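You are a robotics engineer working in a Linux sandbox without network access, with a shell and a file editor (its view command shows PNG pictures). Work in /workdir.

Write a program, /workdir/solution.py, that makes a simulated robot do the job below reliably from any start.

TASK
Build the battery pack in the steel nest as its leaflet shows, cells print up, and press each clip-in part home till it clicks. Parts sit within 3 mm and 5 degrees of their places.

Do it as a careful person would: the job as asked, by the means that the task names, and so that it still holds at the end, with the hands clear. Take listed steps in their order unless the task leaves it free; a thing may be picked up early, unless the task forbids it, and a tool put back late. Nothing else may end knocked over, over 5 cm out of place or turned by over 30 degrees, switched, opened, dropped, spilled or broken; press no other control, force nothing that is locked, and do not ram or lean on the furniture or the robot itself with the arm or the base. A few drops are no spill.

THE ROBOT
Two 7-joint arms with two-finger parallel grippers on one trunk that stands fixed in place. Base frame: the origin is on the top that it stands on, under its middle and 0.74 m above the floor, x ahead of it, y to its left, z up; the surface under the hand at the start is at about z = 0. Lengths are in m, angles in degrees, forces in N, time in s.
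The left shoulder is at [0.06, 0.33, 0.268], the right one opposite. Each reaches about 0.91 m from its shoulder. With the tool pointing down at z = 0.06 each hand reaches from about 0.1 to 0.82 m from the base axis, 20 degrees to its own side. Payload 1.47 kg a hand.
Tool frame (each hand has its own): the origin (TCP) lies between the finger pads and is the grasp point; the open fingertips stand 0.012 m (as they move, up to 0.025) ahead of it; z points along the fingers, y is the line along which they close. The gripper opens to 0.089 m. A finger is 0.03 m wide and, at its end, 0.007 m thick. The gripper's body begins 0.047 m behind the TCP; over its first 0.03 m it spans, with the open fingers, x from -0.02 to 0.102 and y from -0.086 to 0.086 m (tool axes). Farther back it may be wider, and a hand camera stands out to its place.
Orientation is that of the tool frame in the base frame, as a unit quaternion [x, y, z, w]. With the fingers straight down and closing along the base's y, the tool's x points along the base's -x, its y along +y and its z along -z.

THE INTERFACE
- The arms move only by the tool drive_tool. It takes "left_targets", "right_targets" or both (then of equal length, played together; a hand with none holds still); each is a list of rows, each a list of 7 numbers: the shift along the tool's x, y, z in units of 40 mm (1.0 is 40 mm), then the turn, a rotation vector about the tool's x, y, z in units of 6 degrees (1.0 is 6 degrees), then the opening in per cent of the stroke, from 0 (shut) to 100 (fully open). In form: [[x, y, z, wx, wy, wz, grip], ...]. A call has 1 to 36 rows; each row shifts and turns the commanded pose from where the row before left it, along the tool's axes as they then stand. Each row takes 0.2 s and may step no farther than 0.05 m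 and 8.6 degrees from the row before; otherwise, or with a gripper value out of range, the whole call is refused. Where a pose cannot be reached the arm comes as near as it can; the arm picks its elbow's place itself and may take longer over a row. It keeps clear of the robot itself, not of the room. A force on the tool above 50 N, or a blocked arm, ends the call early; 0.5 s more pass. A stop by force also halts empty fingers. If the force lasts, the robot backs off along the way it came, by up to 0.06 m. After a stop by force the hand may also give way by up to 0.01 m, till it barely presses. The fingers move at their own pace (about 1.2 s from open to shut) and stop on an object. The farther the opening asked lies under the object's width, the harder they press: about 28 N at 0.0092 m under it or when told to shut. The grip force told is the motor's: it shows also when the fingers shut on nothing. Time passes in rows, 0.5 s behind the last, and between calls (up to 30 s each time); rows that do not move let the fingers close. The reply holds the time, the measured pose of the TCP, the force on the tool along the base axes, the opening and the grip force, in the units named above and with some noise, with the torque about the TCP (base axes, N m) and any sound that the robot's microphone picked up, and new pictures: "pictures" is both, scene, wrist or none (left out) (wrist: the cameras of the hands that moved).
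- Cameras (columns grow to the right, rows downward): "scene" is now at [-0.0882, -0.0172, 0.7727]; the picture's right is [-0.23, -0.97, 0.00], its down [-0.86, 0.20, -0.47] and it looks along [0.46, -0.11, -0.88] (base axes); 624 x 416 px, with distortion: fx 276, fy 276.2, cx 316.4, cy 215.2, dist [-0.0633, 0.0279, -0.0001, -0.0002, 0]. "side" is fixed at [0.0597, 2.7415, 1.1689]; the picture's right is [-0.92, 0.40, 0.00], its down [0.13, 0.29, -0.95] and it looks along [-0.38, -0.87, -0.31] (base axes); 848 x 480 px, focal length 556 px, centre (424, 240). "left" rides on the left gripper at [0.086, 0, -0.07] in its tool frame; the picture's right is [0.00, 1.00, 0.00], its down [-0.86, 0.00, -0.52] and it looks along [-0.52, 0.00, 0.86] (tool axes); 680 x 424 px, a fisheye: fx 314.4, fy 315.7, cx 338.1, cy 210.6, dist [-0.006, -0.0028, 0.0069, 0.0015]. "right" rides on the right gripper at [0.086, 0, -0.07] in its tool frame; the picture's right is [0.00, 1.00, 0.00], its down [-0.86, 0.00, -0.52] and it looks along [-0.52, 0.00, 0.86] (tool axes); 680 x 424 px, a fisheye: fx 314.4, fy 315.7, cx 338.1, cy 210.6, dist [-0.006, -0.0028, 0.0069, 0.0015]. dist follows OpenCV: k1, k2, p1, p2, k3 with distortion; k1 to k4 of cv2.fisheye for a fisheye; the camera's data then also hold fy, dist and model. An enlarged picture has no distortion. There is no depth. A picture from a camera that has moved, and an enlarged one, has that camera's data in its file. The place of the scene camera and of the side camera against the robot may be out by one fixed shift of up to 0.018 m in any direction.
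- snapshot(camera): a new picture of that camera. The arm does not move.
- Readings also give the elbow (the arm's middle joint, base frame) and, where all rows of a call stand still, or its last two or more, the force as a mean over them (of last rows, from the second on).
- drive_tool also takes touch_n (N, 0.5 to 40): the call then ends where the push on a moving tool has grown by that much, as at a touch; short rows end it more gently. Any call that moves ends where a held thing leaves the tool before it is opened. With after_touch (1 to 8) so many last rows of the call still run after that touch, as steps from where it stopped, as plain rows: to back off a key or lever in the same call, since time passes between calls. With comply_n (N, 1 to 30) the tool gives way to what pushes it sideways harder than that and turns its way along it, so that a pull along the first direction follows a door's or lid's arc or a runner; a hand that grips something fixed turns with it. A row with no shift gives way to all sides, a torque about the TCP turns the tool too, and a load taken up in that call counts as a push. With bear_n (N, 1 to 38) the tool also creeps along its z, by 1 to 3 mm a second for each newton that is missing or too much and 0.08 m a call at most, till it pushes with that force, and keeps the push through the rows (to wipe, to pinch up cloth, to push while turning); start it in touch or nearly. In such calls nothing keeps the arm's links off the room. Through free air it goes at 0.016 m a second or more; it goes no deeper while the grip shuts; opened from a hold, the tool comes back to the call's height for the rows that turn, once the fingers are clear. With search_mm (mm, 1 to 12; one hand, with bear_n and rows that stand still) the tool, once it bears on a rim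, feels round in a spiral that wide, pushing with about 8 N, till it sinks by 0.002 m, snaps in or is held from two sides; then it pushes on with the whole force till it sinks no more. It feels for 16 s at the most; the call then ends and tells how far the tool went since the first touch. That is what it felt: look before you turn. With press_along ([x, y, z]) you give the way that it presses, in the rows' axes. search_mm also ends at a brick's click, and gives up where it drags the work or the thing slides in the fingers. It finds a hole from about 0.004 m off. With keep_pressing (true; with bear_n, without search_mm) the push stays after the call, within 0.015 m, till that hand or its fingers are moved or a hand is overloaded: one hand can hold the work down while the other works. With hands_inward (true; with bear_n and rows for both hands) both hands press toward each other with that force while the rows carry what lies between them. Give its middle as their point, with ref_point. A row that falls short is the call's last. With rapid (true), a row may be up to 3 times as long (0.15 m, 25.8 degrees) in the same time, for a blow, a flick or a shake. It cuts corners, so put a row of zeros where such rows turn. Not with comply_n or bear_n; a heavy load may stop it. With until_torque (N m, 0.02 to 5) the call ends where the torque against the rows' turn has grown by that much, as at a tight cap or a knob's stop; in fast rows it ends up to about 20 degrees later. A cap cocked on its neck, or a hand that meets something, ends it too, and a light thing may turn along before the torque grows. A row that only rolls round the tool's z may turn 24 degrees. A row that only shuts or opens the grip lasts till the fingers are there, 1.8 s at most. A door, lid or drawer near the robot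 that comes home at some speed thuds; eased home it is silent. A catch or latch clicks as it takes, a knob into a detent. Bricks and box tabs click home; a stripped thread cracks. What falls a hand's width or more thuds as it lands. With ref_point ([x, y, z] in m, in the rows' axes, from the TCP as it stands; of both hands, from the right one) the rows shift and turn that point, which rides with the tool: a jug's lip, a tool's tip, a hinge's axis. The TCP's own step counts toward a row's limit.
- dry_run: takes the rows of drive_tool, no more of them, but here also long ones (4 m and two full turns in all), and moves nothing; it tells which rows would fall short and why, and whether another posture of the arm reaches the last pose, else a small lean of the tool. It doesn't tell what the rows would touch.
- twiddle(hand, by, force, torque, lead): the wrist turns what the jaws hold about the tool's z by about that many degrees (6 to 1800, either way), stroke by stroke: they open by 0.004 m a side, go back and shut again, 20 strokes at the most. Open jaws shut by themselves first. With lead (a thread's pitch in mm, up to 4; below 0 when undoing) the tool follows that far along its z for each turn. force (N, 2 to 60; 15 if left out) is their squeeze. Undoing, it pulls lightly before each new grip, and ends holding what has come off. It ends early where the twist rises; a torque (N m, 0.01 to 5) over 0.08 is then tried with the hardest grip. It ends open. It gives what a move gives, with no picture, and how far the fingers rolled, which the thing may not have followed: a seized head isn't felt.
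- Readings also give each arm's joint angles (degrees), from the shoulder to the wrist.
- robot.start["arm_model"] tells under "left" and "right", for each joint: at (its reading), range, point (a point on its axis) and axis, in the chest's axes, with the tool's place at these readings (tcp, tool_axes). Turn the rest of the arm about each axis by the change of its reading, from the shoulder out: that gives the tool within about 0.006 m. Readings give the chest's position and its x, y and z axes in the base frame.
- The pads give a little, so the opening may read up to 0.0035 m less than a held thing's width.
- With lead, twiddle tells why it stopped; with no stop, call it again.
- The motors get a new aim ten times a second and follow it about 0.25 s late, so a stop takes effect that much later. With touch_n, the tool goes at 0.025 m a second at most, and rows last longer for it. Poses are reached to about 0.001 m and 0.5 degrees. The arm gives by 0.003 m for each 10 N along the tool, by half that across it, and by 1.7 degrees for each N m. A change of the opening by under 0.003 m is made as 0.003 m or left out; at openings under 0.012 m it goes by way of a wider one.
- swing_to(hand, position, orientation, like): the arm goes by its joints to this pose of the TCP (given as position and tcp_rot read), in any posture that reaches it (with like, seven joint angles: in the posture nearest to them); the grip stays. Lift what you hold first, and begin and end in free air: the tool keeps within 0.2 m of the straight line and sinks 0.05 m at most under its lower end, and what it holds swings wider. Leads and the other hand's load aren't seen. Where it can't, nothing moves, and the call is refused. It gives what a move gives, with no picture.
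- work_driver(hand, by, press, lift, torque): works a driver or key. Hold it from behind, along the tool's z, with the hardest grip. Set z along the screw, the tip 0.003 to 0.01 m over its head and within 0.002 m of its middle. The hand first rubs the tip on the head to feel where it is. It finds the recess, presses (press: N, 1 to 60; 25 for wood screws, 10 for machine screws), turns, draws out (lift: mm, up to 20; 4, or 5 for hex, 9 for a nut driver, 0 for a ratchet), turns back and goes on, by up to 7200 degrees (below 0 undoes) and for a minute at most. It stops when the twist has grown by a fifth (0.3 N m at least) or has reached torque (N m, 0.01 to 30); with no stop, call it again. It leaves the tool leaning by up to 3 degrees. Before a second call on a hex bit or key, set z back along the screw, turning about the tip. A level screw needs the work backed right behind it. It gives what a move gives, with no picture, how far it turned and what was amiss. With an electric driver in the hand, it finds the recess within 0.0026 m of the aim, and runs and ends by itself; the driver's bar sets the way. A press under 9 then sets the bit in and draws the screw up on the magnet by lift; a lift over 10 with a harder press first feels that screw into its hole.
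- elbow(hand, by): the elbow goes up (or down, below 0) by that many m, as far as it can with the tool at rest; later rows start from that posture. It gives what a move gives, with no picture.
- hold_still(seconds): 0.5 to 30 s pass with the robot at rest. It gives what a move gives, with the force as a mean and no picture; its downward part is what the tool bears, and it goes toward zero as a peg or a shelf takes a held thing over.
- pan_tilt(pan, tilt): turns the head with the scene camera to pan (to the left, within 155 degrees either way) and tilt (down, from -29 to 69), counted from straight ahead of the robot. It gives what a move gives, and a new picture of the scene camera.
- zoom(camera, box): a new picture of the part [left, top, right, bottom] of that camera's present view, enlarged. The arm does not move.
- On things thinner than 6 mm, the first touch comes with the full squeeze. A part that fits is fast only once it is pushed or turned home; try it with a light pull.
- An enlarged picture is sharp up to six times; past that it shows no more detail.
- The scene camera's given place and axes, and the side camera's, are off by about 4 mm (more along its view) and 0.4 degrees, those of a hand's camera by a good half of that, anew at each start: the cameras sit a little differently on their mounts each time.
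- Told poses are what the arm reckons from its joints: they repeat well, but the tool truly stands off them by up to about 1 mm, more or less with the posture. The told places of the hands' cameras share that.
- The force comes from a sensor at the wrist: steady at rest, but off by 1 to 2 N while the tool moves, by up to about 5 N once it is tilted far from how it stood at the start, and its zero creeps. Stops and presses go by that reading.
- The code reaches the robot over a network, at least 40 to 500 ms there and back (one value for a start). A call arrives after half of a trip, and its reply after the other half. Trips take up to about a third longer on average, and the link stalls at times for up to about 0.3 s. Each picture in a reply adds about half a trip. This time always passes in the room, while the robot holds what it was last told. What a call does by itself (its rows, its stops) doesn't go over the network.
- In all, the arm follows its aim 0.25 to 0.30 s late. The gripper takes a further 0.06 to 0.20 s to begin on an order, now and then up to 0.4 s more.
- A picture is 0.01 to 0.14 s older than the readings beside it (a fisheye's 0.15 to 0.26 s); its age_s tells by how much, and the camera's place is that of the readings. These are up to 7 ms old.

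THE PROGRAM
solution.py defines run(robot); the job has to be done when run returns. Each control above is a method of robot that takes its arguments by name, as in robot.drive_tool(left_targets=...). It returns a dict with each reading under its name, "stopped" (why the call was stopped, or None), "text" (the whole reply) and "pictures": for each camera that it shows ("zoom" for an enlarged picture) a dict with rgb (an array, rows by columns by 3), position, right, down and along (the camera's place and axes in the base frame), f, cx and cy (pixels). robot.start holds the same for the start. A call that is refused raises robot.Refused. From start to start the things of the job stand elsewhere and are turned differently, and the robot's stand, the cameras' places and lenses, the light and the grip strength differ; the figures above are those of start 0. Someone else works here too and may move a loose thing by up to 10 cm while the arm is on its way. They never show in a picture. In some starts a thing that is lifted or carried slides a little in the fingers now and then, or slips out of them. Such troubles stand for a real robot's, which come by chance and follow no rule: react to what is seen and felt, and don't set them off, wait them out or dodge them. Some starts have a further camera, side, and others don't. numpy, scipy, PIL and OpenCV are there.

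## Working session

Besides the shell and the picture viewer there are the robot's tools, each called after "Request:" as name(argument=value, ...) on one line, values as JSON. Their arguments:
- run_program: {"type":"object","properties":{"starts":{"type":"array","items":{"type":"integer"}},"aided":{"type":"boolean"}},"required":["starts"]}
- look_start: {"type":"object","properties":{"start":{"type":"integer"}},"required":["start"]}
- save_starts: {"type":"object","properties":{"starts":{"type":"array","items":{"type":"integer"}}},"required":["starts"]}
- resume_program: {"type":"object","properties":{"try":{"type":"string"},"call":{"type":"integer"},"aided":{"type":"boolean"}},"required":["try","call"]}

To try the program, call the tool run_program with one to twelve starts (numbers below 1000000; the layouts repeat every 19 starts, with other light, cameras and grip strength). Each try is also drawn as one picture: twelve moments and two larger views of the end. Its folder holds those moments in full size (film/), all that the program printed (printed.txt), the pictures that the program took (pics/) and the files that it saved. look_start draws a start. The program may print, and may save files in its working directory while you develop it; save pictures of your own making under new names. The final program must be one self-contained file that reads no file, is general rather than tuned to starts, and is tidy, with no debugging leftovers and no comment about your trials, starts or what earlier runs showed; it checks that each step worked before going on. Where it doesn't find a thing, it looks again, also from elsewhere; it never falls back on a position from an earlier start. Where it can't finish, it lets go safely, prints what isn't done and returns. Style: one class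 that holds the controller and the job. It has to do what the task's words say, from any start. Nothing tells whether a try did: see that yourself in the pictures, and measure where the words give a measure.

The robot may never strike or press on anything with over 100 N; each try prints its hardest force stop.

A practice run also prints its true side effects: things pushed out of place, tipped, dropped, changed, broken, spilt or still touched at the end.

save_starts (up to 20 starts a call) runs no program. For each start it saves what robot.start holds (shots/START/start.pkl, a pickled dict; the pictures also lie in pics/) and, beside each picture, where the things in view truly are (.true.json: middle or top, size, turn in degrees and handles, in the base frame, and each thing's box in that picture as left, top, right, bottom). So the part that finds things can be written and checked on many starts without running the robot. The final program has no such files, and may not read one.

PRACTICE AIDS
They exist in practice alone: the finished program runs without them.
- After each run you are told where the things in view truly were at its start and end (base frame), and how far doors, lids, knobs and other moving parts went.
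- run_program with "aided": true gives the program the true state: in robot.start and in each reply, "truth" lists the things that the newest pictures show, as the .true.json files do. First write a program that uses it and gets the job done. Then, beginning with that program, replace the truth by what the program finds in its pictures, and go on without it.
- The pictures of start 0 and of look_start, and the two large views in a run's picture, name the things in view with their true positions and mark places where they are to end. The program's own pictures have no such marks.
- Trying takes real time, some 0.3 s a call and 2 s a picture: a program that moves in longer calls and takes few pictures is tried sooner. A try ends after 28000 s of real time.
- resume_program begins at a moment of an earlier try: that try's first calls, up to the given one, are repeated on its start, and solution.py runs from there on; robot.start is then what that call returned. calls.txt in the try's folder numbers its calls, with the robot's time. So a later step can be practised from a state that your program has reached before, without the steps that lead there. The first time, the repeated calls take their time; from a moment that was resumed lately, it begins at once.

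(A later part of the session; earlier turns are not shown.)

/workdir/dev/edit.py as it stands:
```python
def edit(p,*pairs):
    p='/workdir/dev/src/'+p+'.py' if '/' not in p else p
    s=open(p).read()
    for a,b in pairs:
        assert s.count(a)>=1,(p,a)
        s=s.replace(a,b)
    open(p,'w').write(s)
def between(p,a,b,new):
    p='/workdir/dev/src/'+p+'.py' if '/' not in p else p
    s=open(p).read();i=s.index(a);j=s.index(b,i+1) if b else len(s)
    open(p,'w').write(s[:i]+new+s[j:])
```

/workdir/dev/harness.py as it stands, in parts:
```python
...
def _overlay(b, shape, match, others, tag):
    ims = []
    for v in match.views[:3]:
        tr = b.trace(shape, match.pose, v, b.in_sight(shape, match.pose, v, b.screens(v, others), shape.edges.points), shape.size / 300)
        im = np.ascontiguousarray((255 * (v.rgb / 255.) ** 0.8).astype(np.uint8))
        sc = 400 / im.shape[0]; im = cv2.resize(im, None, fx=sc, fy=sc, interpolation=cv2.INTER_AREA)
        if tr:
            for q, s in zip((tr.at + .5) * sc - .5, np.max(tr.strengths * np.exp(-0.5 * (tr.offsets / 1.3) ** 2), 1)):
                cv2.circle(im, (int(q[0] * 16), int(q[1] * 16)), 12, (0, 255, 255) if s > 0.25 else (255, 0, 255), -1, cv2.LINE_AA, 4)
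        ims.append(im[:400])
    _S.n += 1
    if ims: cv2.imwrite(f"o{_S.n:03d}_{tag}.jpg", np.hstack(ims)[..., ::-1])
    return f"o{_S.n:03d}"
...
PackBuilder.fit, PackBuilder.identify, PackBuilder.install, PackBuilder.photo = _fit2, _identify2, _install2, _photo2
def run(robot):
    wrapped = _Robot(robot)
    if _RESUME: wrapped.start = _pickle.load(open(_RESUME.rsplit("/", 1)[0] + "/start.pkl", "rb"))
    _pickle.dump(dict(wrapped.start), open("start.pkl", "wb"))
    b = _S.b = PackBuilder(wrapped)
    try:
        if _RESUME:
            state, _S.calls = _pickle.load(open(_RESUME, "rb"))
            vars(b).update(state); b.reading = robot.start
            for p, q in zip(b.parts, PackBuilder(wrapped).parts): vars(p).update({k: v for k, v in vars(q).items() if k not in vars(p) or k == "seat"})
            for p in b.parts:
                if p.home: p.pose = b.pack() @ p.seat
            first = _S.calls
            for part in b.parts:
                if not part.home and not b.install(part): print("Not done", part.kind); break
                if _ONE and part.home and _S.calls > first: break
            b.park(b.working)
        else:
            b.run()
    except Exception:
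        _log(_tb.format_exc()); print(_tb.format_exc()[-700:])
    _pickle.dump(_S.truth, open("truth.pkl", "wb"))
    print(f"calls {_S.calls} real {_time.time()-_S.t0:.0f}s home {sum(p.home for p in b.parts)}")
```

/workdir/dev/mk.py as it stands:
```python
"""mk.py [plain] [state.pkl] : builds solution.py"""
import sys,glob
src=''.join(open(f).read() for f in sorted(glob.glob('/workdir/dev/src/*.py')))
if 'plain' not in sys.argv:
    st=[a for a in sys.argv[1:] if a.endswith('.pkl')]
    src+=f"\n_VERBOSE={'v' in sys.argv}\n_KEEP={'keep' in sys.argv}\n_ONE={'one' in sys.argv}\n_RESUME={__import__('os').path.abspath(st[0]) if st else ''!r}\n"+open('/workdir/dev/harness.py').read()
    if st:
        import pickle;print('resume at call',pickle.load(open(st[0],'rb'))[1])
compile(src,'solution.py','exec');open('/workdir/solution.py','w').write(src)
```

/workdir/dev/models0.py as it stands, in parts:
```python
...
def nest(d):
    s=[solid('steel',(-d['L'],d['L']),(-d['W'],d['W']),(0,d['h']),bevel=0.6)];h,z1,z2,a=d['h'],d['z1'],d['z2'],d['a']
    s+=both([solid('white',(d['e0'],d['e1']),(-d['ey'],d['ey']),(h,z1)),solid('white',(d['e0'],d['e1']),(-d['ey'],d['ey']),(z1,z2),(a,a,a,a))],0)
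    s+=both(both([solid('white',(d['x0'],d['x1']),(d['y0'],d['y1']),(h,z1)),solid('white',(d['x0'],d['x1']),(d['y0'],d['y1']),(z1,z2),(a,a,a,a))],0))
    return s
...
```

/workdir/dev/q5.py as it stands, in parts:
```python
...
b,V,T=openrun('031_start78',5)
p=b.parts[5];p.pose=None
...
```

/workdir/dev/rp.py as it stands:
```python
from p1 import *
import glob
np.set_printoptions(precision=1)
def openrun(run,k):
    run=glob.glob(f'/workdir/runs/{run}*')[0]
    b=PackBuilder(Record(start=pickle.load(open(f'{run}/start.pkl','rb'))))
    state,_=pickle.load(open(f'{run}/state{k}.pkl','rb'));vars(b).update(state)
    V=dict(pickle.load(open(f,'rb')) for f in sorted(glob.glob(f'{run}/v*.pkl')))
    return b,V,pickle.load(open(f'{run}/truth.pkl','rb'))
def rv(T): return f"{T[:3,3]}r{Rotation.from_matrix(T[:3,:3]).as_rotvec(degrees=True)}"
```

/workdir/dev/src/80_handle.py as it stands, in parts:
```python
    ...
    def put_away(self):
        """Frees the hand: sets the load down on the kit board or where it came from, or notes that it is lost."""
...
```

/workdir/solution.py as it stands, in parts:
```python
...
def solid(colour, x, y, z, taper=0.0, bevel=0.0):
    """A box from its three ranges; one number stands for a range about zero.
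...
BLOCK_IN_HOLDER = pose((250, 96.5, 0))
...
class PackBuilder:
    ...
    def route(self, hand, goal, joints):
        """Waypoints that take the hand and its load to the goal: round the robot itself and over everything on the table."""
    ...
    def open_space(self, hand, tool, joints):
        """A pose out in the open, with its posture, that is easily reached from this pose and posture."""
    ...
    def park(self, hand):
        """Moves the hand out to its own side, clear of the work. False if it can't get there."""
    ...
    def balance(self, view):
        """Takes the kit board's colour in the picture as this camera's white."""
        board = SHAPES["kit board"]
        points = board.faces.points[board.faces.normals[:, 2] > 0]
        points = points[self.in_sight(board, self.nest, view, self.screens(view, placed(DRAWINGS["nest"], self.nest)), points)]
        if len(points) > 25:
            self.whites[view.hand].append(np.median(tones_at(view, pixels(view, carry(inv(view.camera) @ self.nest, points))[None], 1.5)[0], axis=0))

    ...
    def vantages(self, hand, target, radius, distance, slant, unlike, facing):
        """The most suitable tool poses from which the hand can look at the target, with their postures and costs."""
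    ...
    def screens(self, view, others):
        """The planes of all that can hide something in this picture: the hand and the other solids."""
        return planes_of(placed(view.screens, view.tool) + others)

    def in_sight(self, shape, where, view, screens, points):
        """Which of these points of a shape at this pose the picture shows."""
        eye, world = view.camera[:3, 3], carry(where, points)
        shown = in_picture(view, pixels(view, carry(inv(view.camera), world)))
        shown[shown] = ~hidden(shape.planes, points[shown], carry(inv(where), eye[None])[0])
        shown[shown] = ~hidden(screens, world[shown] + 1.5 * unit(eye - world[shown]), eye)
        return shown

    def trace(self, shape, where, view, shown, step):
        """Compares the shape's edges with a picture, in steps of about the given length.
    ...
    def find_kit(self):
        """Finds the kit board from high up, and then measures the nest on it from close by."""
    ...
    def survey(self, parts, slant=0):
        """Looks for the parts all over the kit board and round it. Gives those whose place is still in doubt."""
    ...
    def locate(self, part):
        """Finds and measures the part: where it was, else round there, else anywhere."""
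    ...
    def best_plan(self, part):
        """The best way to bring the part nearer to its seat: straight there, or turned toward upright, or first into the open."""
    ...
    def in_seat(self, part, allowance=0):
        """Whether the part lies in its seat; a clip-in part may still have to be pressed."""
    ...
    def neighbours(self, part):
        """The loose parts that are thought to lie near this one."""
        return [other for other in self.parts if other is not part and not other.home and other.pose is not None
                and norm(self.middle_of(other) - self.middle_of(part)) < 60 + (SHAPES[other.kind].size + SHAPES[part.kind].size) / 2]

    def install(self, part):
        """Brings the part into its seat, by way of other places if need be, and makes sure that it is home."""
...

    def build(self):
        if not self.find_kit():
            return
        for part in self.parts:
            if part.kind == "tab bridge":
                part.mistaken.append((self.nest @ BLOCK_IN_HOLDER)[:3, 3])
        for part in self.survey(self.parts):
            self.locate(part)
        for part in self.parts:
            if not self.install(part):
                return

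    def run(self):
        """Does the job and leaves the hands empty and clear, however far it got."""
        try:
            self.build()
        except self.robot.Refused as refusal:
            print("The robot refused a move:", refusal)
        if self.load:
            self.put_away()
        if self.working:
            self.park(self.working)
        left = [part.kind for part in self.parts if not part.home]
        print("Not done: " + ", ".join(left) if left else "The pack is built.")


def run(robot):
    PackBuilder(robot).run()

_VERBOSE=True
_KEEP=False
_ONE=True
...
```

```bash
        return "fall short" not in self.rehearse(hand, [*path, *then]) and self.drive(hand, path, *((25, 6) if self.load else (40, 8)))
''','''        """Takes the direct route to the goal, if the arm can do that and go on through the further poses."""
        path, pace = self.route(hand, goal, joints), (25, 6) if self.load else (40, 8)
        return "fall short" not in self.rehearse(hand, [*path, *then]) and self.drive(hand, path, *pace)
'''),
('''Rotation.align_vectors([-Z], [tool[:3, 2]])[0].as_rotvec(degrees=True)''','''turn_onto(-Z, tool[:3, 2])'''),
('''"""Lifts the hand well off the table and lets the arm find its own way into the posture. False if it can't."""''',
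 '''"""Lifts the hand well off the table and lets the arm find its own way into the posture. False if it can't."""'''),
('''        If the arm can't take the direct route, it goes by way of the open space before the robot, and swings round there if need be.
''','''        If the arm can't take the direct route, it goes by way of the open space before the robot,
        and swings round there if need be.
'''),
('''        if self.follow(hand, *self.open_space(hand, self.aim[hand], self.joints(hand))) and self.follow(hand, goal, joints, then):
''','''        in_the_open = self.follow(hand, *self.open_space(hand, self.aim[hand], self.joints(hand)))
        if in_the_open and self.follow(hand, goal, joints, then):
'''),
('''            solids += placed(HEAD_POLE, np.eye(4)) + [s for hand in HANDS for s in placed(ARM_COLUMN, pose(self.column(hand)))]
''','''            solids += HEAD_POLE + [body for hand in HANDS for body in placed(ARM_COLUMN, pose(self.column(hand)))]
'''),
('''        corner, far = np.maximum(corners.min(0) - margin - 9, [-300, -1100]), np.minimum(corners.max(0) + margin + 9, 900)
        cell = max(0.4, margin / 5)
        heights = np.full(np.int32((far - corner) / cell)[::-1], 0 if self.nest is None else self.nest[2, 3] - 8, np.float32)
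''','''        corner = np.maximum(corners.min(0) - margin - 9, [-300, -1100])
        far = np.minimum(corners.max(0) + margin + 9, 900)
        cell, table = max(0.4, margin / 5), 0 if self.nest is None else self.nest[2, 3] - KIT_BOARD_THICKNESS
        heights = np.full(np.int32((far - corner) / cell)[::-1], table, np.float32)
'''),
)
edit('10_shapes',('''(-85, 215), (-8, 0))''','''(-85, 215), (-KIT_BOARD_THICKNESS, 0))'''),
('''DRAWINGS = {''','''KIT_BOARD_THICKNESS = 8
DRAWINGS = {'''))
edit('50_camera',
('''        points = points[self.in_sight(board, self.nest, view, self.screens(view, placed(DRAWINGS["nest"], self.nest)), points)]
        if len(points) > 25:
            self.whites[view.hand].append(np.median(tones_at(view, pixels(view, carry(inv(view.camera) @ self.nest, points))[None], 1.5)[0], axis=0))
''','''        screens = self.screens(view, placed(DRAWINGS["nest"], self.nest))
        points = points[self.in_sight(board, self.nest, view, screens, points)]
        if len(points) > 25:
            at = pixels(view, carry(inv(view.camera) @ self.nest, points))
            self.whites[view.hand].append(np.median(tones_at(view, at[None], 1.5)[0], axis=0))
'''),
('''        return Record(hand=hand, rgb=picture["rgb"], f=picture["f"], centre=np.array([picture["cx"], picture["cy"]]) - 0.5,
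                      camera=tool @ self.mount[hand], tool=tool, screens=finger_solids(self.gap(hand)) + HAND_BODY[:1], cache={})
''','''        return Record(hand=hand, tool=tool, camera=tool @ self.mount[hand], rgb=picture["rgb"], cache={},
                      f=picture["f"], centre=np.array([picture["cx"], picture["cy"]]) - 0.5,
                      screens=finger_solids(self.gap(hand)) + HAND_BODY[:1])
'''),
('''"""Works out from a picture of the open fingers how the camera really sits on the hand, unless that is known."""''',
 '''"""Works out from a picture of the open fingers how the camera really sits on the hand, once for each hand."""'''),
('''        cameras = np.array([pose(target, bearing * Z) @ pose(turn=off * Y) @ pose(distance * Z, roll * Z) @ POINTING_DOWN @ pose(turn=-raised * X)
''','''        looking = POINTING_DOWN @ pose(turn=-raised * X)
        cameras = np.array([pose(target, bearing * Z) @ pose(turn=off * Y) @ pose(distance * Z, roll * Z) @ looking
'''),
('''        dislike = ((angle_between(sights, Z) - slant) / 16) ** 2 + 6 * blind + 6 * outside + (lean / 70) ** 2 + 8 * np.exp(-leeway / 25)
        dislike += sum(6 * np.maximum(0, 1 - angle_between(sights, view.camera[:3, 3] - target) / 60) for view in unlike)
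''','''        dislike = ((angle_between(sights, Z) - slant) / 16) ** 2 + (lean / 70) ** 2
        dislike += 6 * blind + 6 * outside + 8 * np.exp(-leeway / 25)
        for view in unlike:
            dislike += 6 * np.maximum(0, 1 - angle_between(sights, view.camera[:3, 3] - target) / 60)
'''),
('''        return [Record(hand=hand, tool=tools[usable[k]], joints=joints[k], cost=cost[k]) for k in np.argsort(cost)[:8] if np.isfinite(cost[k])]
''','''        return [Record(hand=hand, tool=tools[usable[k]], joints=joints[k], cost=cost[k])
                for k in np.argsort(cost)[:8] if np.isfinite(cost[k])]
'''),
('''        places = [place for hand in HANDS for place in self.vantages(hand, target, radius, distance, slant, unlike, facing)]
''','''        places = [place for hand in HANDS
                  for place in self.vantages(hand, target, radius, distance, slant, unlike, facing)]
'''),
('''                    return view
        return None
''','''                    return view
        return None

'''),
)
edit('55_match',
('''        return Record(offsets=offsets, strengths=strengths, at=at,
''','''        length = np.clip(norm(along, axis=1) * seen[:, 2] / view.f / 0.1, 0, 1)
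        return Record(offsets=offsets, strengths=strengths, at=at, weight=np.where(silhouette[use], 1, 0.6) * length,
'''),
('''                      by_camera=-np.c_[slope, np.radians(np.cross(seen, slope))],
                      weight=np.where(silhouette[use], 1, 0.6) * np.clip(norm(along, axis=1) * seen[:, 2] / view.f / 0.1, 0, 1))
''','''                      by_camera=-np.c_[slope, np.radians(np.cross(seen, slope))])
'''),
('def trace(self, shape, where, view, shown, step):','def trace(self, shape, where, view, screens, step):'),
('use = np.flatnonzero(facing & shown)','use = np.flatnonzero(facing & self.in_sight(shape, where, view, screens, shape.edges.points))'),
('self.trace(shape, where, view, self.in_sight(shape, where, view, planes, shape.edges.points), step)','self.trace(shape, where, view, planes, step)'),
('self.trace(shape, where, view, self.in_sight(shape, where, view, planes, shape.edges.points), shape.size / 300)','self.trace(shape, where, view, planes, shape.size / 300)'),
('''            offsets, strengths, weight = (np.concatenate([getattr(t, key) for t, _ in traces]) for key in ("offsets", "strengths", "weight"))
''','''            offsets, strengths, weight = map(np.concatenate, zip(*[(t.offsets, t.strengths, t.weight) for t, _ in traces]))
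'''),
('''            offsets, strengths, weight = map(np.concatenate, zip(*[(t.offsets, t.strengths, t.weight) for t, _ in traces]))
''','''            offsets, strengths, weight = (np.concatenate([getattr(t, key) for t, _ in traces])
                                          for key in ("offsets", "strengths", "weight"))
'''),
('''        by_colour = {c: (area[colours == c].sum(), np.average(agreement[colours == c], weights=area[colours == c])) for c in set(colours)}
        return Record(pose=where, views=views, edges=support @ weight / (weight.sum() + 1), colour=agreement @ area / (area.sum() + 1),
                      evidence=(support - 0.3) @ weight / (120 * len(views)), by_colour=by_colour)
''','''        by_colour = {c: (area[colours == c].sum(), np.average(agreement[colours == c], weights=area[colours == c]))
                     for c in set(colours)}
        return Record(pose=where, views=views, evidence=(support - 0.3) @ weight / (120 * len(views)),
                      edges=support @ weight / (weight.sum() + 1), colour=agreement @ area / (area.sum() + 1),
                      by_colour=by_colour)
'''),
('''        return tones_at(view, at, 0.45 * cell * view.f / max(seen[half, half, 2], 50)), in_picture(view, at) & (seen[..., 2] > 1)
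''','''        blur = 0.45 * cell * view.f / max(seen[half, half, 2], 50)
        return tones_at(view, at, blur), in_picture(view, at) & (seen[..., 2] > 1)
'''),
('''                    shown = windows[layers[k, use], at[k, use, 1], at[k, use, 0]]
                    scores[first + k] += (weight[use] @ shown.reshape(len(use), scores[0].size)).reshape(scores[0].shape)
''','''                    shown = windows[layers[k, use], at[k, use, 1], at[k, use, 0]].reshape(len(use), scores[0].size)
                    scores[first + k] += (weight[use] @ shown).reshape(scores[0].shape)
'''),
('''        best = scores.max((1, 2))
        return np.sort(best)[::-1], shifted(tries, cell * np.c_[column - reach, row - reach, 0 * row])[np.argsort(-best)]
''','''        best, poses = scores.max((1, 2)), shifted(tries, cell * np.c_[column - reach, row - reach, 0 * row])
        return np.sort(best)[::-1], poses[np.argsort(-best)]
'''),
)
edit('60_find',
('''"""The pose within the span of the centre, or near one of the guesses, that explains the pictures best, as a judged match."""''',
 '''"""The match that explains the pictures best, within the span of the centre or near one of the guesses."""'''),
('''            match.merit = match.evidence + 0.5 * match.colour + 0.25 * match.marked - 2 * sunk - 0.03 * max(0, afloat)
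''','''            match.merit = match.evidence + 0.5 * match.colour + 0.25 * match.marked - 2 * sunk - 0.03 * max(0, afloat)
'''),
('''                if np.isfinite(offs[k]):
                    image, covered = self.flattened(views[k], place, 20, 2.0)
                    if np.sum(likeness(image / self.white(views[k].hand), shape.solids[0].colour) * covered) > shape.size / 2:
                        scores, poses = self.search(shape, [views[k]], place, 38, turns, ground, max(1.5, shape.size / 30))
                        middles = carry(poses, shape.middle[None])[:, 0]
                        scores = scores - 0.15 * (ground(middles) > self.nest[2, 3] + 10)
                        first = np.argmax(scores)
                        second = np.argmax(np.where(norm((middles - middles[first])[:, :2], axis=1) > 0.7 * shape.size, scores, -1))
                        found += [(scores[n], middles[n], views[k]) for n in {first, second}]
        return [lead[1:] for lead in sorted(found, key=lambda lead: -lead[0])]
''','''                if np.isfinite(offs[k]) and self.shows_colour(shape, views[k], place):
                    scores, poses = self.search(shape, [views[k]], place, 38, turns, ground, max(1.5, shape.size / 30))
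                    middles = carry(poses, shape.middle[None])[:, 0]
                    scores = scores - 0.15 * (ground(middles) > self.nest[2, 3] + 10)
                    first = np.argmax(scores)
                    elsewhere = norm((middles - middles[first])[:, :2], axis=1) > 0.7 * shape.size
                    second = np.argmax(np.where(elsewhere, scores, -1))
                    found += [(scores[n], middles[n], views[k]) for n in {first, second}]
        return [lead[1:] for lead in sorted(found, key=lambda lead: -lead[0])]
'''),
('''    def leads(''','''    def shows_colour(self, shape, view, place):
        """Whether the picture shows enough of the shape's main colour round the place."""
        image, covered = self.flattened(view, place, 20, 2.0)
        return np.sum(likeness(image / self.white(view.hand), shape.solids[0].colour) * covered) > shape.size / 2

    def leads('''),
('''"""Looks for the part round the places, in pictures from above, and notes its rough pose. False if that is in doubt."""''',
 '''"""Looks for the part round the places, in pictures from above, and notes its rough pose. False if in doubt."""'''),
('(8 - match.pose[2, 3])','(KIT_BOARD_THICKNESS - match.pose[2, 3])'),
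('''        tiles = carry(self.nest, np.array([[x, y, 0.0] for x, y in ((-240, -120), (-240, 140), (0, 140), (240, 140), (240, -120), (0, -120))]))
''','''        tiles = carry(self.nest, SURVEY_TILES)
'''),
('''        plainest_first = sorted(parts, key=lambda part: ("black", "white").index(colour) + 1 if (colour := DRAWINGS[part.kind][0].colour) in ("black", "white") else 0)
''','''        plainest_first = sorted(parts, key=lambda part: {"black": 1, "white": 2}.get(DRAWINGS[part.kind][0].colour, 0))
'''),
('''            views += filter(None, [self.look_at(centre, shape.size / 2 + 20, max(185, 1.45 * shape.size), 32, views, facing)])
''','''            views += filter(None, [self.look_at(centre, shape.size / 2 + 20, distance, 32, views, facing)])
'''),
('''        centre = self.middle_of(part)
''','''        centre, distance = self.middle_of(part), max(185, 1.45 * shape.size)
'''),
('''                self.spot(part, [view] if view else [], part.last_seen * [1, 1, 0] + lattice(*[spaced(-148, 148, 74)] * 2, [13]))
''','''                around = part.last_seen * [1, 1, 0] + lattice(*[spaced(-148, 148, 74)] * 2, [13])
                self.spot(part, [view] if view else [], around)
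'''),
('plainest_first','most_colourful_first'),
('''        most_colourful_first = sorted(parts, key=lambda part: {"black": 1, "white": 2}.get(DRAWINGS[part.kind][0].colour, 0))
        return [part for part in most_colourful_first if''','''        easiest_first = sorted(parts, key=lambda part: {"black": 1, "white": 2}.get(DRAWINGS[part.kind][0].colour, 0))
        return [part for part in easiest_first if'''),
)
edit('20_pictures',
('''FREE = (20,''','''# How far a fit may move a pose or a camera: three shifts and three turns.
FREE = (20,'''),
('''# Each colour as''','''# The spots, in the nest's frame, at which a camera looks to take in the kit board and the table round it.
SURVEY_TILES = np.array([[-240, -120, 0], [-240, 140, 0], [0, 140, 0], [240, 140, 0], [240, -120, 0], [0, -120, 0]])

# Each colour as'''))
edit('70_plan',
('''        landmark = self.landmark()
        return [Record(poses=seat[None], costs=0, landmark=landmark, origin=self.pack(), short=2.5 if part.kind == "fuse" else 0)
                for seat in twins(SHAPES[part.kind], self.pack() @ part.seat, SYMMETRIES.get(part.kind, ())) if seat[2, 2] > 0]
''','''        landmark, short = self.landmark(), 2.5 if part.kind in SETTING_FORCE else 0
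        return [Record(poses=seat[None], costs=0, landmark=landmark, origin=self.pack(), short=short)
                for seat in alike(part.kind, self.pack() @ part.seat) if seat[2, 2] > 0]
'''),
('''"""The goal that sets the part down on a free spot of the kit board, lying like this but turned any way round."""''',
 '''"""The goal that sets the part down on a free spot of the kit board, lying like this but turned any way."""'''),
('''        room = sum(self.relief(margin + shape.size / 2, without=part)(spots) < spots[:, 2] + 1 for margin in (5, 15, 25, 40))
''','''        room = sum(self.relief(margin + shape.size / 2, without=part)(spots) < spots[:, 2] + 1
                   for margin in (5, 15, 25, 40))
'''),
('''        dislike = 0.6 * (4 - room) + ((norm(spots - self.column(hand), axis=1) - 380) / 170) ** 2 + 30 * ((room == 0) | ~on_board)
''','''        dislike = 0.6 * (4 - room) + ((norm(spots - self.column(hand), axis=1) - 380) / 170) ** 2
        dislike += 30 * ((room == 0) | ~on_board)
'''),
('''        turns = np.array([pose(turn=yaw * Z) @ pose(turn=lying[:3, :3]) @ pose(-shape.middle) for yaw in range(0, 360, 30)])
''','''        centred = pose(turn=lying[:3, :3]) @ pose(-shape.middle)
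        turns = np.array([pose(turn=yaw * Z) @ centred for yaw in range(0, 360, 30)])
'''),
('''        wobble = np.ptp(corners[:, 2]) / np.min(np.abs(lying[2, :3]) * 1000 + shape.high - shape.low) / 3
        return Record(poses=poses, costs=np.repeat(dislike[chosen], len(turns)) + wobble + EXTRA_MOVE, landmark=None, short=0)
''','''        footing = np.delete(shape.high - shape.low, np.argmax(np.abs(lying[2, :3]))).min()
        costs = np.repeat(dislike[chosen], len(turns)) + np.ptp(corners[:, 2]) / footing / 3 + EXTRA_MOVE
        return Record(poses=poses, costs=costs, landmark=None, short=0)
'''),
('''"""The goals that set the part down so many quarter turns from upright. The fuse can stand only in its holder."""''',
 '''"""The goals that set the part down so many quarter turns from upright. The fuse stands only in its holder."""'''),
('for seat in twins(SHAPES["fuse"], origin, [Z])]','for seat in alike("fuse", origin)]'),
('''            cost[use] = np.where(room < LEAST_ROOM, np.inf, 0.5 * (wide < 0) + 0.15 * np.exp(-room / 1.5) + (lean[use] / 62) ** 2 + (lean[use] / 66) ** 6)
        return cost
''','''            cost[use] = np.where(room < LEAST_ROOM, np.inf, 0.5 * (wide < 0) + 0.15 * np.exp(-room / 1.5))
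        return cost + (lean / 62) ** 2 + (lean / 66) ** 6
'''),
('''        grounds = self.relief(4, without=part), self.relief(14, without=part), self.relief(5, without=part, outskirts=True)
        for width, use in batches(widths):
            points = carry(tools[use], np.vstack([HAND_BODY_POINTS, wire_points(finger_solids(width + 2 * SIDE_ROOM)[6:], 8)]))
''','''        grounds = self.relief(4, part), self.relief(14, part), self.relief(5, part, outskirts=True)
        for width, use in batches(widths):
            opening = width + 2 * SIDE_ROOM
            points = carry(tools[use], np.vstack([HAND_BODY_POINTS, wire_points(knuckles(opening), 8)]))
'''),
('''            leeway = self.leeway(hand, carry(tools[use], hand_points(width + 2 * SIDE_ROOM)))
            cost[use] = np.where((near < 3) | (leeway < 3), np.inf, np.exp(-near / 8) + 0.7 * (far < 0) + 3 * (outside < 0) + 5 * np.exp(-leeway / 14))
''','''            leeway = self.leeway(hand, carry(tools[use], hand_points(opening)))
            dislike = np.exp(-near / 8) + 0.7 * (far < 0) + 3 * (outside < 0) + 5 * np.exp(-leeway / 14)
            cost[use] = np.where((near < 3) | (leeway < 3), np.inf, dislike)
'''),
('''        joints, cost = self.awkwardness(part, hand, (poses @ tools[:, None]).reshape(-1, 4, 4), np.repeat(widths, len(poses)))
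''','''        pairs = (poses @ tools[:, None]).reshape(-1, 4, 4)
        joints, cost = self.awkwardness(part, hand, pairs, np.repeat(widths, len(poses)))
'''),
('''"""A rough cost for how near to the robot itself the hand comes at each of the tool poses, rolled the better way."""''',
 '''"""A rough cost for how near the hand comes to the robot itself at each tool pose, rolled the better way."""'''),
('''"""The grips with which the hand can bring the part to one of the goals, with the cost from each of the poses."""''',
 '''"""The grips with which the hand can bring the part to a goal, with the cost from each way that it may lie."""'''),
('''            costs = cost[k] + before[k] + np.min(after + goal.costs + np.abs(ends - joints[k][:, None]).max(2) / 250, axis=1)
''','''            swing = np.abs(ends - joints[k][:, None]).max(2)
            costs = cost[k] + before[k] + np.min(after + goal.costs + swing / 250, axis=1)
'''),
('''                found.append(Record(hand=hand, grasp=lyings[0] @ tools[k], grip=tools[k], width=widths[k], joints=joints[k, 0],
                                    rough=grips.rough, goal=goal, costs=costs))
''','''                found.append(Record(hand=hand, grasp=lyings[0] @ tools[k], grip=tools[k], width=widths[k],
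                                    joints=joints[k, 0], rough=grips.rough, goal=goal, costs=costs))
'''),
('''        return all("no clear posture" not in self.rehearse(plan.hand, [shifted(plan.grasp, rise * Z)]) for rise in (0, 60))
''','''        answers = (self.rehearse(plan.hand, [shifted(plan.grasp, rise * Z)]) for rise in (0, 60))
        return all("no clear posture" not in answer for answer in answers)
'''),
('''"""The best way to bring the part nearer to its seat: straight there, or turned toward upright, or first into the open."""''',
 '''"""The best next move for the part: into its seat, or a turn toward upright, or first out into the open."""'''),
('''            return plan.costs[0] + sum(5 * np.exp(-norm(turn_between(plan.grasp, other)) / 25 - norm((plan.grasp - other)[:3, 3]) / 150)
                                       for other in part.failed)
''','''            differences = [norm(turn_between(plan.grasp, other)) / 25 + norm((plan.grasp - other)[:3, 3]) / 150
                           for other in part.failed]
            return plan.costs[0] + sum(5 * np.exp(-difference) for difference in differences)
'''),
)
edit('10_shapes',
('''def finger_solids(opening):
    side, root = opening / 2, finger_reach(opening) - PAD_LENGTH
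    return fingertips(opening) + paired(solid("black", 14, (side + 1, side + 46), (-60, root), (0, 0, 0, 26)))
''','''def knuckles(opening):
    side, root = opening / 2, finger_reach(opening) - PAD_LENGTH
    return paired(solid("black", 14, (side + 1, side + 46), (-60, root), (0, 0, 0, 26)))


def finger_solids(opening):
    return fingertips(opening) + knuckles(opening)
'''),
('''FUSE_HOLDER = shape_of(placed(DRAWINGS["holders"][8:16], inv(FUSE_IN_HOLDER)))

''','''FUSE_HOLDER = shape_of(placed(DRAWINGS["fuse holder"], inv(FUSE_IN_HOLDER)))


def alike(kind, where):
    """The poses in which a part of this kind lies as it does in the given one."""
    return twins(SHAPES[kind], where, SYMMETRIES.get(kind, ()))


'''),
('''    "holders": socket("grey", (250, 96.5), (10, 15), (7, 12), (0, 3.5, 5), 1)
    + socket("grey", (250, 25), (6, 12.7), (0.9, 7.6), (0, 5.5, 6.1), 0.35)
''','''    "fuse holder": socket("grey", (250, 25), (6, 12.7), (0.9, 7.6), (0, 5.5, 6.1), 0.35),
    "other holders": socket("grey", (250, 96.5), (10, 15), (7, 12), (0, 3.5, 5), 1)
'''),
('''# The hand, in its tool frame.

''','''# -------------------------------------------------------------------- the hand and the robot
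# The hand is drawn in its tool frame.

'''),
)
edit('40_arm',('''        solids = placed(DRAWINGS["kit board"] + DRAWINGS["holders"] + DRAWINGS["nest"], self.nest)
''','''        solids = placed([body for kind in FIXTURES for body in DRAWINGS[kind]], self.nest)
'''))
edit('10_shapes',('''# The colour that tells''','''FIXTURES = ("kit board", "fuse holder", "other holders", "nest")

# The colour that tells'''))
edit('60_find',('twins(shape, where, SYMMETRIES.get(part.kind, ()))','alike(part.kind, where)'))
edit('80_handle',
('''"""Pushes down toward the goal, harder and harder up to the limit or till something has clicked, and eases off again.''',
 '''"""Pushes down toward the goal, harder and harder up to the limit or a click, and eases off again.'''),
('''        while plan.rough and self.opening[hand] > 0 and self.reading[hand + "_grasp_force"] < (3 if part.kind in SOFT else 9):
''','''        firm = 3 if part.kind in SOFT else 9
        while plan.rough and self.opening[hand] > 0 and self.reading[hand + "_grasp_force"] < firm:
'''),
('''            pivot, slack = pose((0, 0, finger_reach(load.width) - 5)), np.r_[play - (play - 0.4) * closing, 0.7 + 4 * play * closing]
            starts = [view.tool @ pivot @ pose((x, 0, z), pitch * Y) @ inv(pivot) @ load.pose for x, z, pitch in slides]
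            return max((self.fit(shape, start, [view], [], 3, slack, FIXED) for start in starts),
                       key=lambda match: match.evidence + 0.3 * match.colour - 0.003 * match.strain
                       - 0.4 * apart(shape, match.pose, view.tool @ load.pose) / shape.size)
''','''            pivot = pose((0, 0, finger_reach(load.width) - 5))
            slack = np.r_[play - (play - 0.4) * closing, 0.7 + 4 * play * closing]
            starts = [view.tool @ pivot @ pose((x, 0, z), pitch * Y) @ inv(pivot) @ load.pose for x, z, pitch in slides]
            return max((self.fit(shape, start, [view], [], 3, slack, FIXED) for start in starts), key=merit)
'''),
('''        def best_of(slides, play):
''','''        def merit(match):
            slid = apart(shape, match.pose, view.tool @ load.pose) / shape.size
            return match.evidence + 0.3 * match.colour - 0.003 * match.strain - 0.4 * slid

        def best_of(slides, play):
'''),
('''        """Takes the load to where the camera sees the goal's landmark well on the way to the target. Gives the landmark's pose."""
''','''        """Takes the load toward the target, to where the camera sees the goal's landmark well. Gives its pose."""
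'''),
('''        for tool in sorted((shifted(above, by * sideways + abs(by) / 3 * Z) for by in (0, -55, 55)), key=worth, reverse=True):
''','''        tools = [shifted(above, by * sideways + abs(by) / 3 * Z) for by in (0, -55, 55)]
        for tool in sorted(tools, key=worth, reverse=True):
'''),
('''            cost += self.tightness(part, shifted(tools, (goal.short + (1.5 if goal.landmark else 3)) * Z), widths, margin=0)
''','''            raised = shifted(tools, (goal.short + (1.5 if goal.landmark else 3)) * Z)
            cost += self.tightness(part, raised, widths, margin=0)
'''),
('''"""Takes the load to the best of the goals and lets go of it there. False if it is still in the hand, or lost."""''',
 '''"""Takes the load to the best of the goals and lets go of it. False if it is still in the hand, or lost."""'''),
('''        here = self.aim[hand]
        self.drive(hand, [shifted(here, (self.over(hand, here) - here)[2, 3] * unit(Z - here[2, 1] * here[:3, 1]))], 8)
''','''        here = self.aim[hand]
        self.drive(hand, [shifted(here, (self.over(hand, here) - here)[2, 3] * way_out(here))], 8)
'''),
('up = unit(Z - grasp[2, 1] * grasp[:3, 1])','up = way_out(grasp)'),
('''"""Frees the hand: sets the load down on the kit board, or else where it was taken from, or notes that it is lost."""''',
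 '''"""Frees the hand: sets the load down on the kit board or where it came from, or notes that it is lost."""'''),
('''        goals = [Record(**{**vars(goal), "costs": goal.costs + 3 * turns}) for turns in range(3) for goal in self.stages(part, hand, turns)]
''','''        goals = [Record(**{**vars(goal), "costs": goal.costs + 3 * turns})
                 for turns in range(3) for goal in self.stages(part, hand, turns)]
'''),
('''            part.last_seen = carry(self.tool(hand) @ self.load.pose, SHAPES[part.kind].middle[None])[0] * [1, 1, 0] + 13 * Z
''','''            part.pose = self.tool(hand) @ self.load.pose
            part.last_seen = self.middle_of(part) * [1, 1, 0] + 13 * Z
'''),
)
edit('15_grips',('''def batches(''','''def way_out(tool):
    """The steepest direction in which the fingers can leave a part without touching it."""
    return unit(Z - tool[2, 1] * tool[:3, 1])


def batches('''))
edit('90_job',
('''        offs = [carry(twin, shape.corners) - carry(seat, shape.corners) for twin in twins(shape, part.pose, SYMMETRIES.get(part.kind, ()))]
''','''        offs = [carry(twin, shape.corners) - carry(seat, shape.corners) for twin in alike(part.kind, part.pose)]
'''),
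('''"""Measures the part in the pack against the nest, from two sides. It has no pose afterwards if it isn't there."""''',
 '''"""Measures the part in the pack against the nest, from two sides. It has no pose then if it isn't there."""'''),
('''            match = max((self.fit(shape, shifted(seat, rise * Z), aligned, self.scenery(), 2.5, (1.5, 1.5, 2, 3, 3, 3), FIXED)
                         for rise in (0, 2, 4, 7)), key=lambda match: match.evidence)
''','''            starts, slack = [shifted(seat, rise * Z) for rise in (0, 2, 4, 7)], (1.5, 1.5, 2, 3, 3, 3)
            match = max((self.fit(shape, start, aligned, self.scenery(), 2.5, slack, FIXED) for start in starts),
                        key=lambda match: match.evidence)
'''),
('''"""Presses the part if it stands in its socket and hasn't clicked since the given count. True if it is home then."""''',
 '''"""Presses the part if it stands in its socket and hasn't clicked since that count. True if it is home then."""'''),
('''        return [other for other in self.parts if other is not part and not other.home and other.pose is not None
                and norm(self.middle_of(other) - self.middle_of(part)) < 60 + (SHAPES[other.kind].size + SHAPES[part.kind].size) / 2]
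''','''        loose = [other for other in self.parts if other is not part and not other.home and other.pose is not None]
        return [other for other in loose if norm(self.middle_of(other) - self.middle_of(part))
                < 60 + (SHAPES[other.kind].size + SHAPES[part.kind].size) / 2]
'''),
)
EOF
python td1.py && awk 'length>120{print FILENAME":"FNR": "$0}' src/*.py
```

```text
10_shapes.py:68 10_shapes.py:72 10_shapes.py:115 10_shapes.py:124 10_shapes.py:171 10_shapes.py:246 10_shapes.py:266 15_grips.py:27 15_grips.py:40 15_grips.py:43 15_grips.py:51 15_grips.py:84 15_grips.py:89 20_pictures.py:28 20_pictures.py:44 20_pictures.py:51 20_pictures.py:75 20_pictures.py:96 20_pictures.py:97 20_pictures.py:100 20_pictures.py:101 40_arm.py:31 40_arm.py:127 40_arm.py:128 40_arm.py:132 40_arm.py:140 40_arm.py:147 40_arm.py:160 40_arm.py:162 40_arm.py:189 40_arm.py:195 40_arm.py:237 40_arm.py:239 40_arm.py:241 50_camera.py:15 50_camera.py:16 50_camera.py:34 50_camera.py:36 50_camera.py:45 50_camera.py:54 50_camera.py:55 50_camera.py:61 50_camera.py:69 55_match.py:37 55_match.py:52 55_match.py:58 55_match.py:81 55_match.py:95 55_match.py:96 55_match.py:104 55_match.py:131 55_match.py:134 60_find.py:4 60_find.py:40 60_find.py:41 60_find.py:45 60_find.py:56 60_find.py:94 60_find.py:98 60_find.py:106 60_find.py:140 70_plan.py:15 70_plan.py:16 70_plan.py:19 70_plan.py:22 70_plan.py:25 70_plan.py:30 70_plan.py:34 70_plan.py:37 70_plan.py:53 70_plan.py:59 70_plan.py:61 70_plan.py:64 70_plan.py:73 70_plan.py:77 70_plan.py:83 70_plan.py:107 70_plan.py:109 70_plan.py:119 70_plan.py:122 70_plan.py:128 80_handle.py:10 80_handle.py:66 80_handle.py:88 80_handle.py:111 80_handle.py:123 80_handle.py:162 80_handle.py:169 80_handle.py:205 80_handle.py:207 80_handle.py:216 90_job.py:6 90_job.py:20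 90_job.py:30 90_job.py:38 90_job.py:53 src/10_shapes.py:69:     + paired(solid("copper", (-5.2, -0.5), (3.5, 9.5), (23.1, 23.2)) + solid("copper", (-5.2, -5.1), (3.5, 9.5), (4, 23.1))),
src/10_shapes.py:73:     "cover": paired(solid("yellow", 73.1, (24.5, 26.95), (0, 27.3)) + solid("yellow", 73.1, (11.6, 26.95), (27.3, 29.8)))
```

```bash
cd /workdir/dev; cat > td2.py <<'EOF'
from edit import *
edit('10_shapes',
('''(23.1, 23.2)) + solid("copper", (-5.2, -5.1)''','''(23.1, 23.2))
             + solid("copper", (-5.2, -5.1)'''),
('''(0, 27.3)) + solid("yellow", 73.1, (11.6, 26.95), (27.3, 29.8)))''','''(0, 27.3))
                    + solid("yellow", 73.1, (11.6, 26.95), (27.3, 29.8)))'''))
between('90_job','    def build(self):','def run(robot):','''    def build(self):
        """Finds everything and then installs the parts in the leaflet's order, as long as each one gets home."""
        if not self.find_kit():
            return
        bridge = next(part for part in self.parts if part.kind == "tab bridge")
        bridge.mistaken.append((self.nest @ BLOCK_IN_HOLDER)[:3, 3])  # the block's holder looks much like it
        for part in self.survey(self.parts):
            self.locate(part)
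        for part in self.parts:
            if not self.install(part):
                return

    def stand_clear(self):
        """Sets down whatever is still held and takes the hand away from the work."""
        if self.load:
            self.put_away()
        if self.working:
            self.park(self.working)

    def run(self):
        """Does the job and leaves the hands empty and clear, however far it got."""
        for stage in (self.build, self.stand_clear):
            try:
                stage()
            except (self.robot.Refused, ValueError) as trouble:
                print("Stopped:", trouble)
        left = [part.kind for part in self.parts if not part.home]
        print("Not done: " + ", ".join(left) if left else "The pack is built.")


''')
edit('/workdir/dev/harness.py',("b.trace(shape, match.pose, v, b.in_sight(shape, match.pose, v, b.screens(v, others), shape.edges.points), shape.size / 300)","b.trace(shape, match.pose, v, b.screens(v, others), shape.size / 300)"),
("""        else:
            b.run()""","""        else:
            b.build(); b.stand_clear()
            left = [p.kind for p in b.parts if not p.home]
            if left: print("Not done", left)"""))
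EOF
python td2.py; tail -c 200 src/80_handle.py | cat -A | tail -4; python mk.py plain; grep -n -B2 -A1 "^    # -----" ../solution.py | head -80; grep -c "" ../solution.py; python - <<'EOF'
import re
s=open('/workdir/solution.py').read()
print([m.start() for m in re.finditer(r'\n\n\n\n',s)], [s[m.start()-60:m.end()+30] for m in re.finditer(r'\n\n\n    ',s)])
EOF
cat p1.py | head -20; cat q5.py
```

```text
                        self.bear_down(hand, shifted(self.aim[hand], upright - 15 * Z), HARDEST_PUSH)$
                    self.drive(hand, [above], 8)$
                    return$
$
635-                             mistaken=[], failed=[]) for kind, place, clips in STEPS]
636-
637:    # ------------------------------------------------------------------------------- the arms
638-
--
860-        return hand == self.working
861-
862:    # ------------------------------------------------------------------- what is on the table
863-
--
896-        return under
897-
898:    # ------------------------------------------------------------------------ taking pictures
899-
--
984-        return None
985-
986:    # --------------------------------------------------------- matching drawings to pictures
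987-
--
1123-        return np.sort(best)[::-1], poses[np.argsort(-best)]
1124-
1125:    # ------------------------------------------------------------------------- finding things
1126-
--
1272-        return False
1273-
1274:    # ------------------------------------------------------------------------------- planning
1275-
--
1428-        return min(found, key=cost, default=None)
1429-
1430:    # ------------------------------------------------------------------------- handling parts
1431-
--
1687-                    return
1688-
1689:    # -------------------------------------------------------------------------------- the job
1690-
1797
[] []
from data import *
import time
exec(source())
np.set_printoptions(suppress=True,linewidth=200,precision=2)
START=pickle.load(open('/workdir/shots/0/start.pkl','rb'))
def builder(): return PackBuilder(Record(start=START))
CAL=pickle.load(open('/workdir/dev/cal2.pkl','rb'))
def setup(run):
    d=load(run);b=builder();V=d['views']
    for v in V: v.camera=v.told@CAL[run]['cal'];v.screens=finger_solids(v.opening)+HAND_BODY[:1];v.distance=norm(v.camera[:3,3]-v.target)
    b.nest=b.fit(SHAPES['nest'],d['nest'],V[9:13],[],5,LEVEL).pose
    b.whites['right']=[pickle.load(open('/workdir/dev/white.pkl','rb'))[run[-2:]]]
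    return b,V,d
def overlay(b,shape,T,v,others=[],size=300,gam=0.8):
    tr=b.trace(shape,T,v,b.in_sight(shape,T,v,b.screens(v,others),shape.edges.points),shape.size/300)
    im=(255*(v.rgb/255.)**gam).astype(np.uint8)
    if tr is None: return cv2.resize(im,(size,size))
    c=(tr.at.min(0)+tr.at.max(0))/2;h=(tr.at.max(0)-tr.at.min(0)).max()/2*1.15;sc=size/2/h
    im=cv2.warpAffine(im,np.array([[sc,0,size/2-sc*c[0]],[0,sc,size/2-sc*c[1]]]),(size,size),flags=cv2.INTER_AREA)
    sup=np.max(tr.strengths*np.exp(-0.5*(tr.offsets/1.3)**2),1)
from rp import *
b,V,T=openrun('031_start78',5)
p=b.parts[5];p.pose=None
for views,places in (([V[382]],np.array([387,-98.7,0])+lattice(*[spaced(-148, 148, 74)] * 2, [13])),([V[c] for c in V if 395<c<=420],carry(b.nest, lattice(spaced(-330, 330, 74), spaced(-270, 215, 74), [5]))),([V[c] for c in V if 432<c<=456],carry(b.nest, lattice(spaced(-330, 330, 74), spaced(-270, 215, 74), [5])))):
    t=time.time();print(b.spot(p,views,places),rv(inv(b.nest)@p.pose),b.middle_of(p),time.time()-t);p.pose=None
b.working='right';b.holding=lambda:True;b.gap=lambda h:28.
b.load=Record(hand='right',part=p,pose=pose((0.4,-0.2,39.8),(-171.1,0.3,54.4)),width=28,plan=Record(rough=False))
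for c in (345,351,357,363,367):
    b.close_up=lambda *a:V[c];b.tool=lambda h:V[c].tool
    r=b.measure_load();t=[t for k,t in T['tab bridge'] if k==c][0];W=V[c].tool@b.load.pose
    print(c,r,rv(b.load.pose),carry(W,SHAPES[p.kind].middle[None])[0]-1000*np.array(t['centre']),angle_between(W[:3,2],Z).round(),t.get('tilt'))
```

```bash
cd /workdir/dev; python q5.py; cat > q6.py <<'EOF'
from rp import *
b,V,T=openrun('031_start86',5)
b.can_take=lambda p:True
for k in (5,6,7,8,9):
    p=b.parts[k];t=time.time();plan=b.best_plan(p)
    print(p.kind,plan.hand,plan.rough,plan.costs[0],plan.width,rv(plan.grasp),round(time.time()-t))
    print(len(b.route(plan.hand,plan.grasp,plan.joints)),b.open_space(plan.hand,plan.grasp,plan.joints)[1],len(b.neighbours(p)),b.in_seat(p))
print(len(b.vantages('right',b.nest[:3,3],70,230,35,[V[max(V)]],Z)))
b.balance(V[sorted(V)[1]]);print(b.whites['right'][-1])
EOF
python q6.py; mv src src_new; cp -r src_034 src; echo OLD; python q6.py; rm -r src; mv src_new src
python - <<'EOF'
import ast,re
s=open('/workdir/solution.py').read();t=ast.parse(s)
names=[n.name for n in ast.walk(t) if isinstance(n,ast.FunctionDef)]+[x.id for n in t.body if isinstance(n,ast.Assign) for x in ast.walk(n.targets[0]) if isinstance(x,ast.Name)]
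print([n for n in names if len(re.findall(r'\b'+n+r'\b',s))<2])
EOF
```

```text
True [43.4 75.1 10.7]r[-100.7   43.2  112.6] [ 352.2 -114.5   18.1] 3.960780143737793
True [44.5 75.6 10.2]r[-111.9   36.    97.8] [ 352.6 -115.5   15.5] 6.202739238739014
True [44.4 75.7 10. ]r[-104.    36.6  105.8] [ 352.8 -115.5   16.8] 6.248892784118652
345 True [ 0.5 -0.2 39.8]r[-171.     0.3   54.3] [ 0.5 -0.4 -0.4] 91.0 90
351 True [-1.2 -0.2 41.2]r[-173.    -0.1   48.4] [ 0.1  0.  -0.2] 4.0 4
357 True [ 0.8 -0.2 42.1]r[-172.3    0.    51.2] [ 0.3 -0.6  0. ] 2.0 2
363 True [ 0.4 -0.1 42.4]r[-172.3    0.1   51.3] [-0.1  1.1  0.2] 0.0 0
367 True [-0.9 -0.1 43.4]r[-174.2   -0.3   45.2] [-0.2  0.2 -0.5] 62.0 62
tab bridge right True 9.78106596420546 30.0 [ 168.  -186.7   36.2]r[112.8 119.4 -19.9] 8
17 [ 36.5 -27.2  -2.9 140.1 -10.4  72.5 -55.6] 0 False
terminal block right False 9.142915777393965 22.0 [ 436.4 -381.5   33.8]r[-148.   -10.    46.5] 4
15 [-17.1   9.5   0.4 105.8  10.7 105.7 -25.4] 1 False
fuse right True 11.356407415245767 22.0 [163.8 -70.2  23.1]r[-180.    -3.9   -0. ] 5
28 [ 46.1 -17.3  -2.9 132.6  -1.   64.7  41.3] 0 False
cover right False 0.1578476745979979 53.9 [415.   30.7  50.8]r[ 83.1 159.6   0.3] 1
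11 [ 46.5   4.3   0.2 109.9  -0.   65.6 -78.2] 0 False
terminal cap right False 0.18788905394577987 18.1 [ 484.2 -308.9   35.1]r[ 135.2 -118.8    0. ] 3
27 [  3.6 -25.8  -0.  139.7  -0.   66.1  86.2] 1 False
8
[0.8 0.8 0.7]
OLD
tab bridge right True 9.56722495237704 30.0 [ 168.  -186.7   36.2]r[112.8 119.4 -19.9] 8
17 [ 36.5 -27.2  -2.9 140.1 -10.4  72.5 -55.6] 0 False
terminal block right False 9.142915777393965 22.0 [ 436.4 -381.5   33.8]r[-148.   -10.    46.5] 4
15 [-17.1   9.5   0.4 105.8  10.7 105.7 -25.4] 1 False
fuse right True 11.299863986539943 22.0 [163.8 -70.2  23.1]r[-180.    -3.9   -0. ] 6
28 [ 46.1 -17.3  -2.9 132.6  -1.   64.7  41.3] 0 False
cover right False 0.15784767459799787 53.9 [415.   30.7  50.8]r[ 83.1 159.6   0.3] 1
11 [ 46.5   4.3   0.2 109.9  -0.   65.6 -78.2] 0 False
terminal cap right False 0.18788905394577998 18.1 [ 484.2 -308.9   35.1]r[ 135.2 -118.8    0. ] 4
27 [  3.6 -25.8  -0.  139.7  -0.   66.1  86.2] 1 False
8
[0.8 0.8 0.7]
['__init__']
```

```bash
cd /workdir/dev; df -h /workdir | tail -1; du -sh /workdir/runs; python mk.py keep
```

```text
/dev/vda        252G  6.8G   75G   9% /
5.3G	/workdir/runs
```

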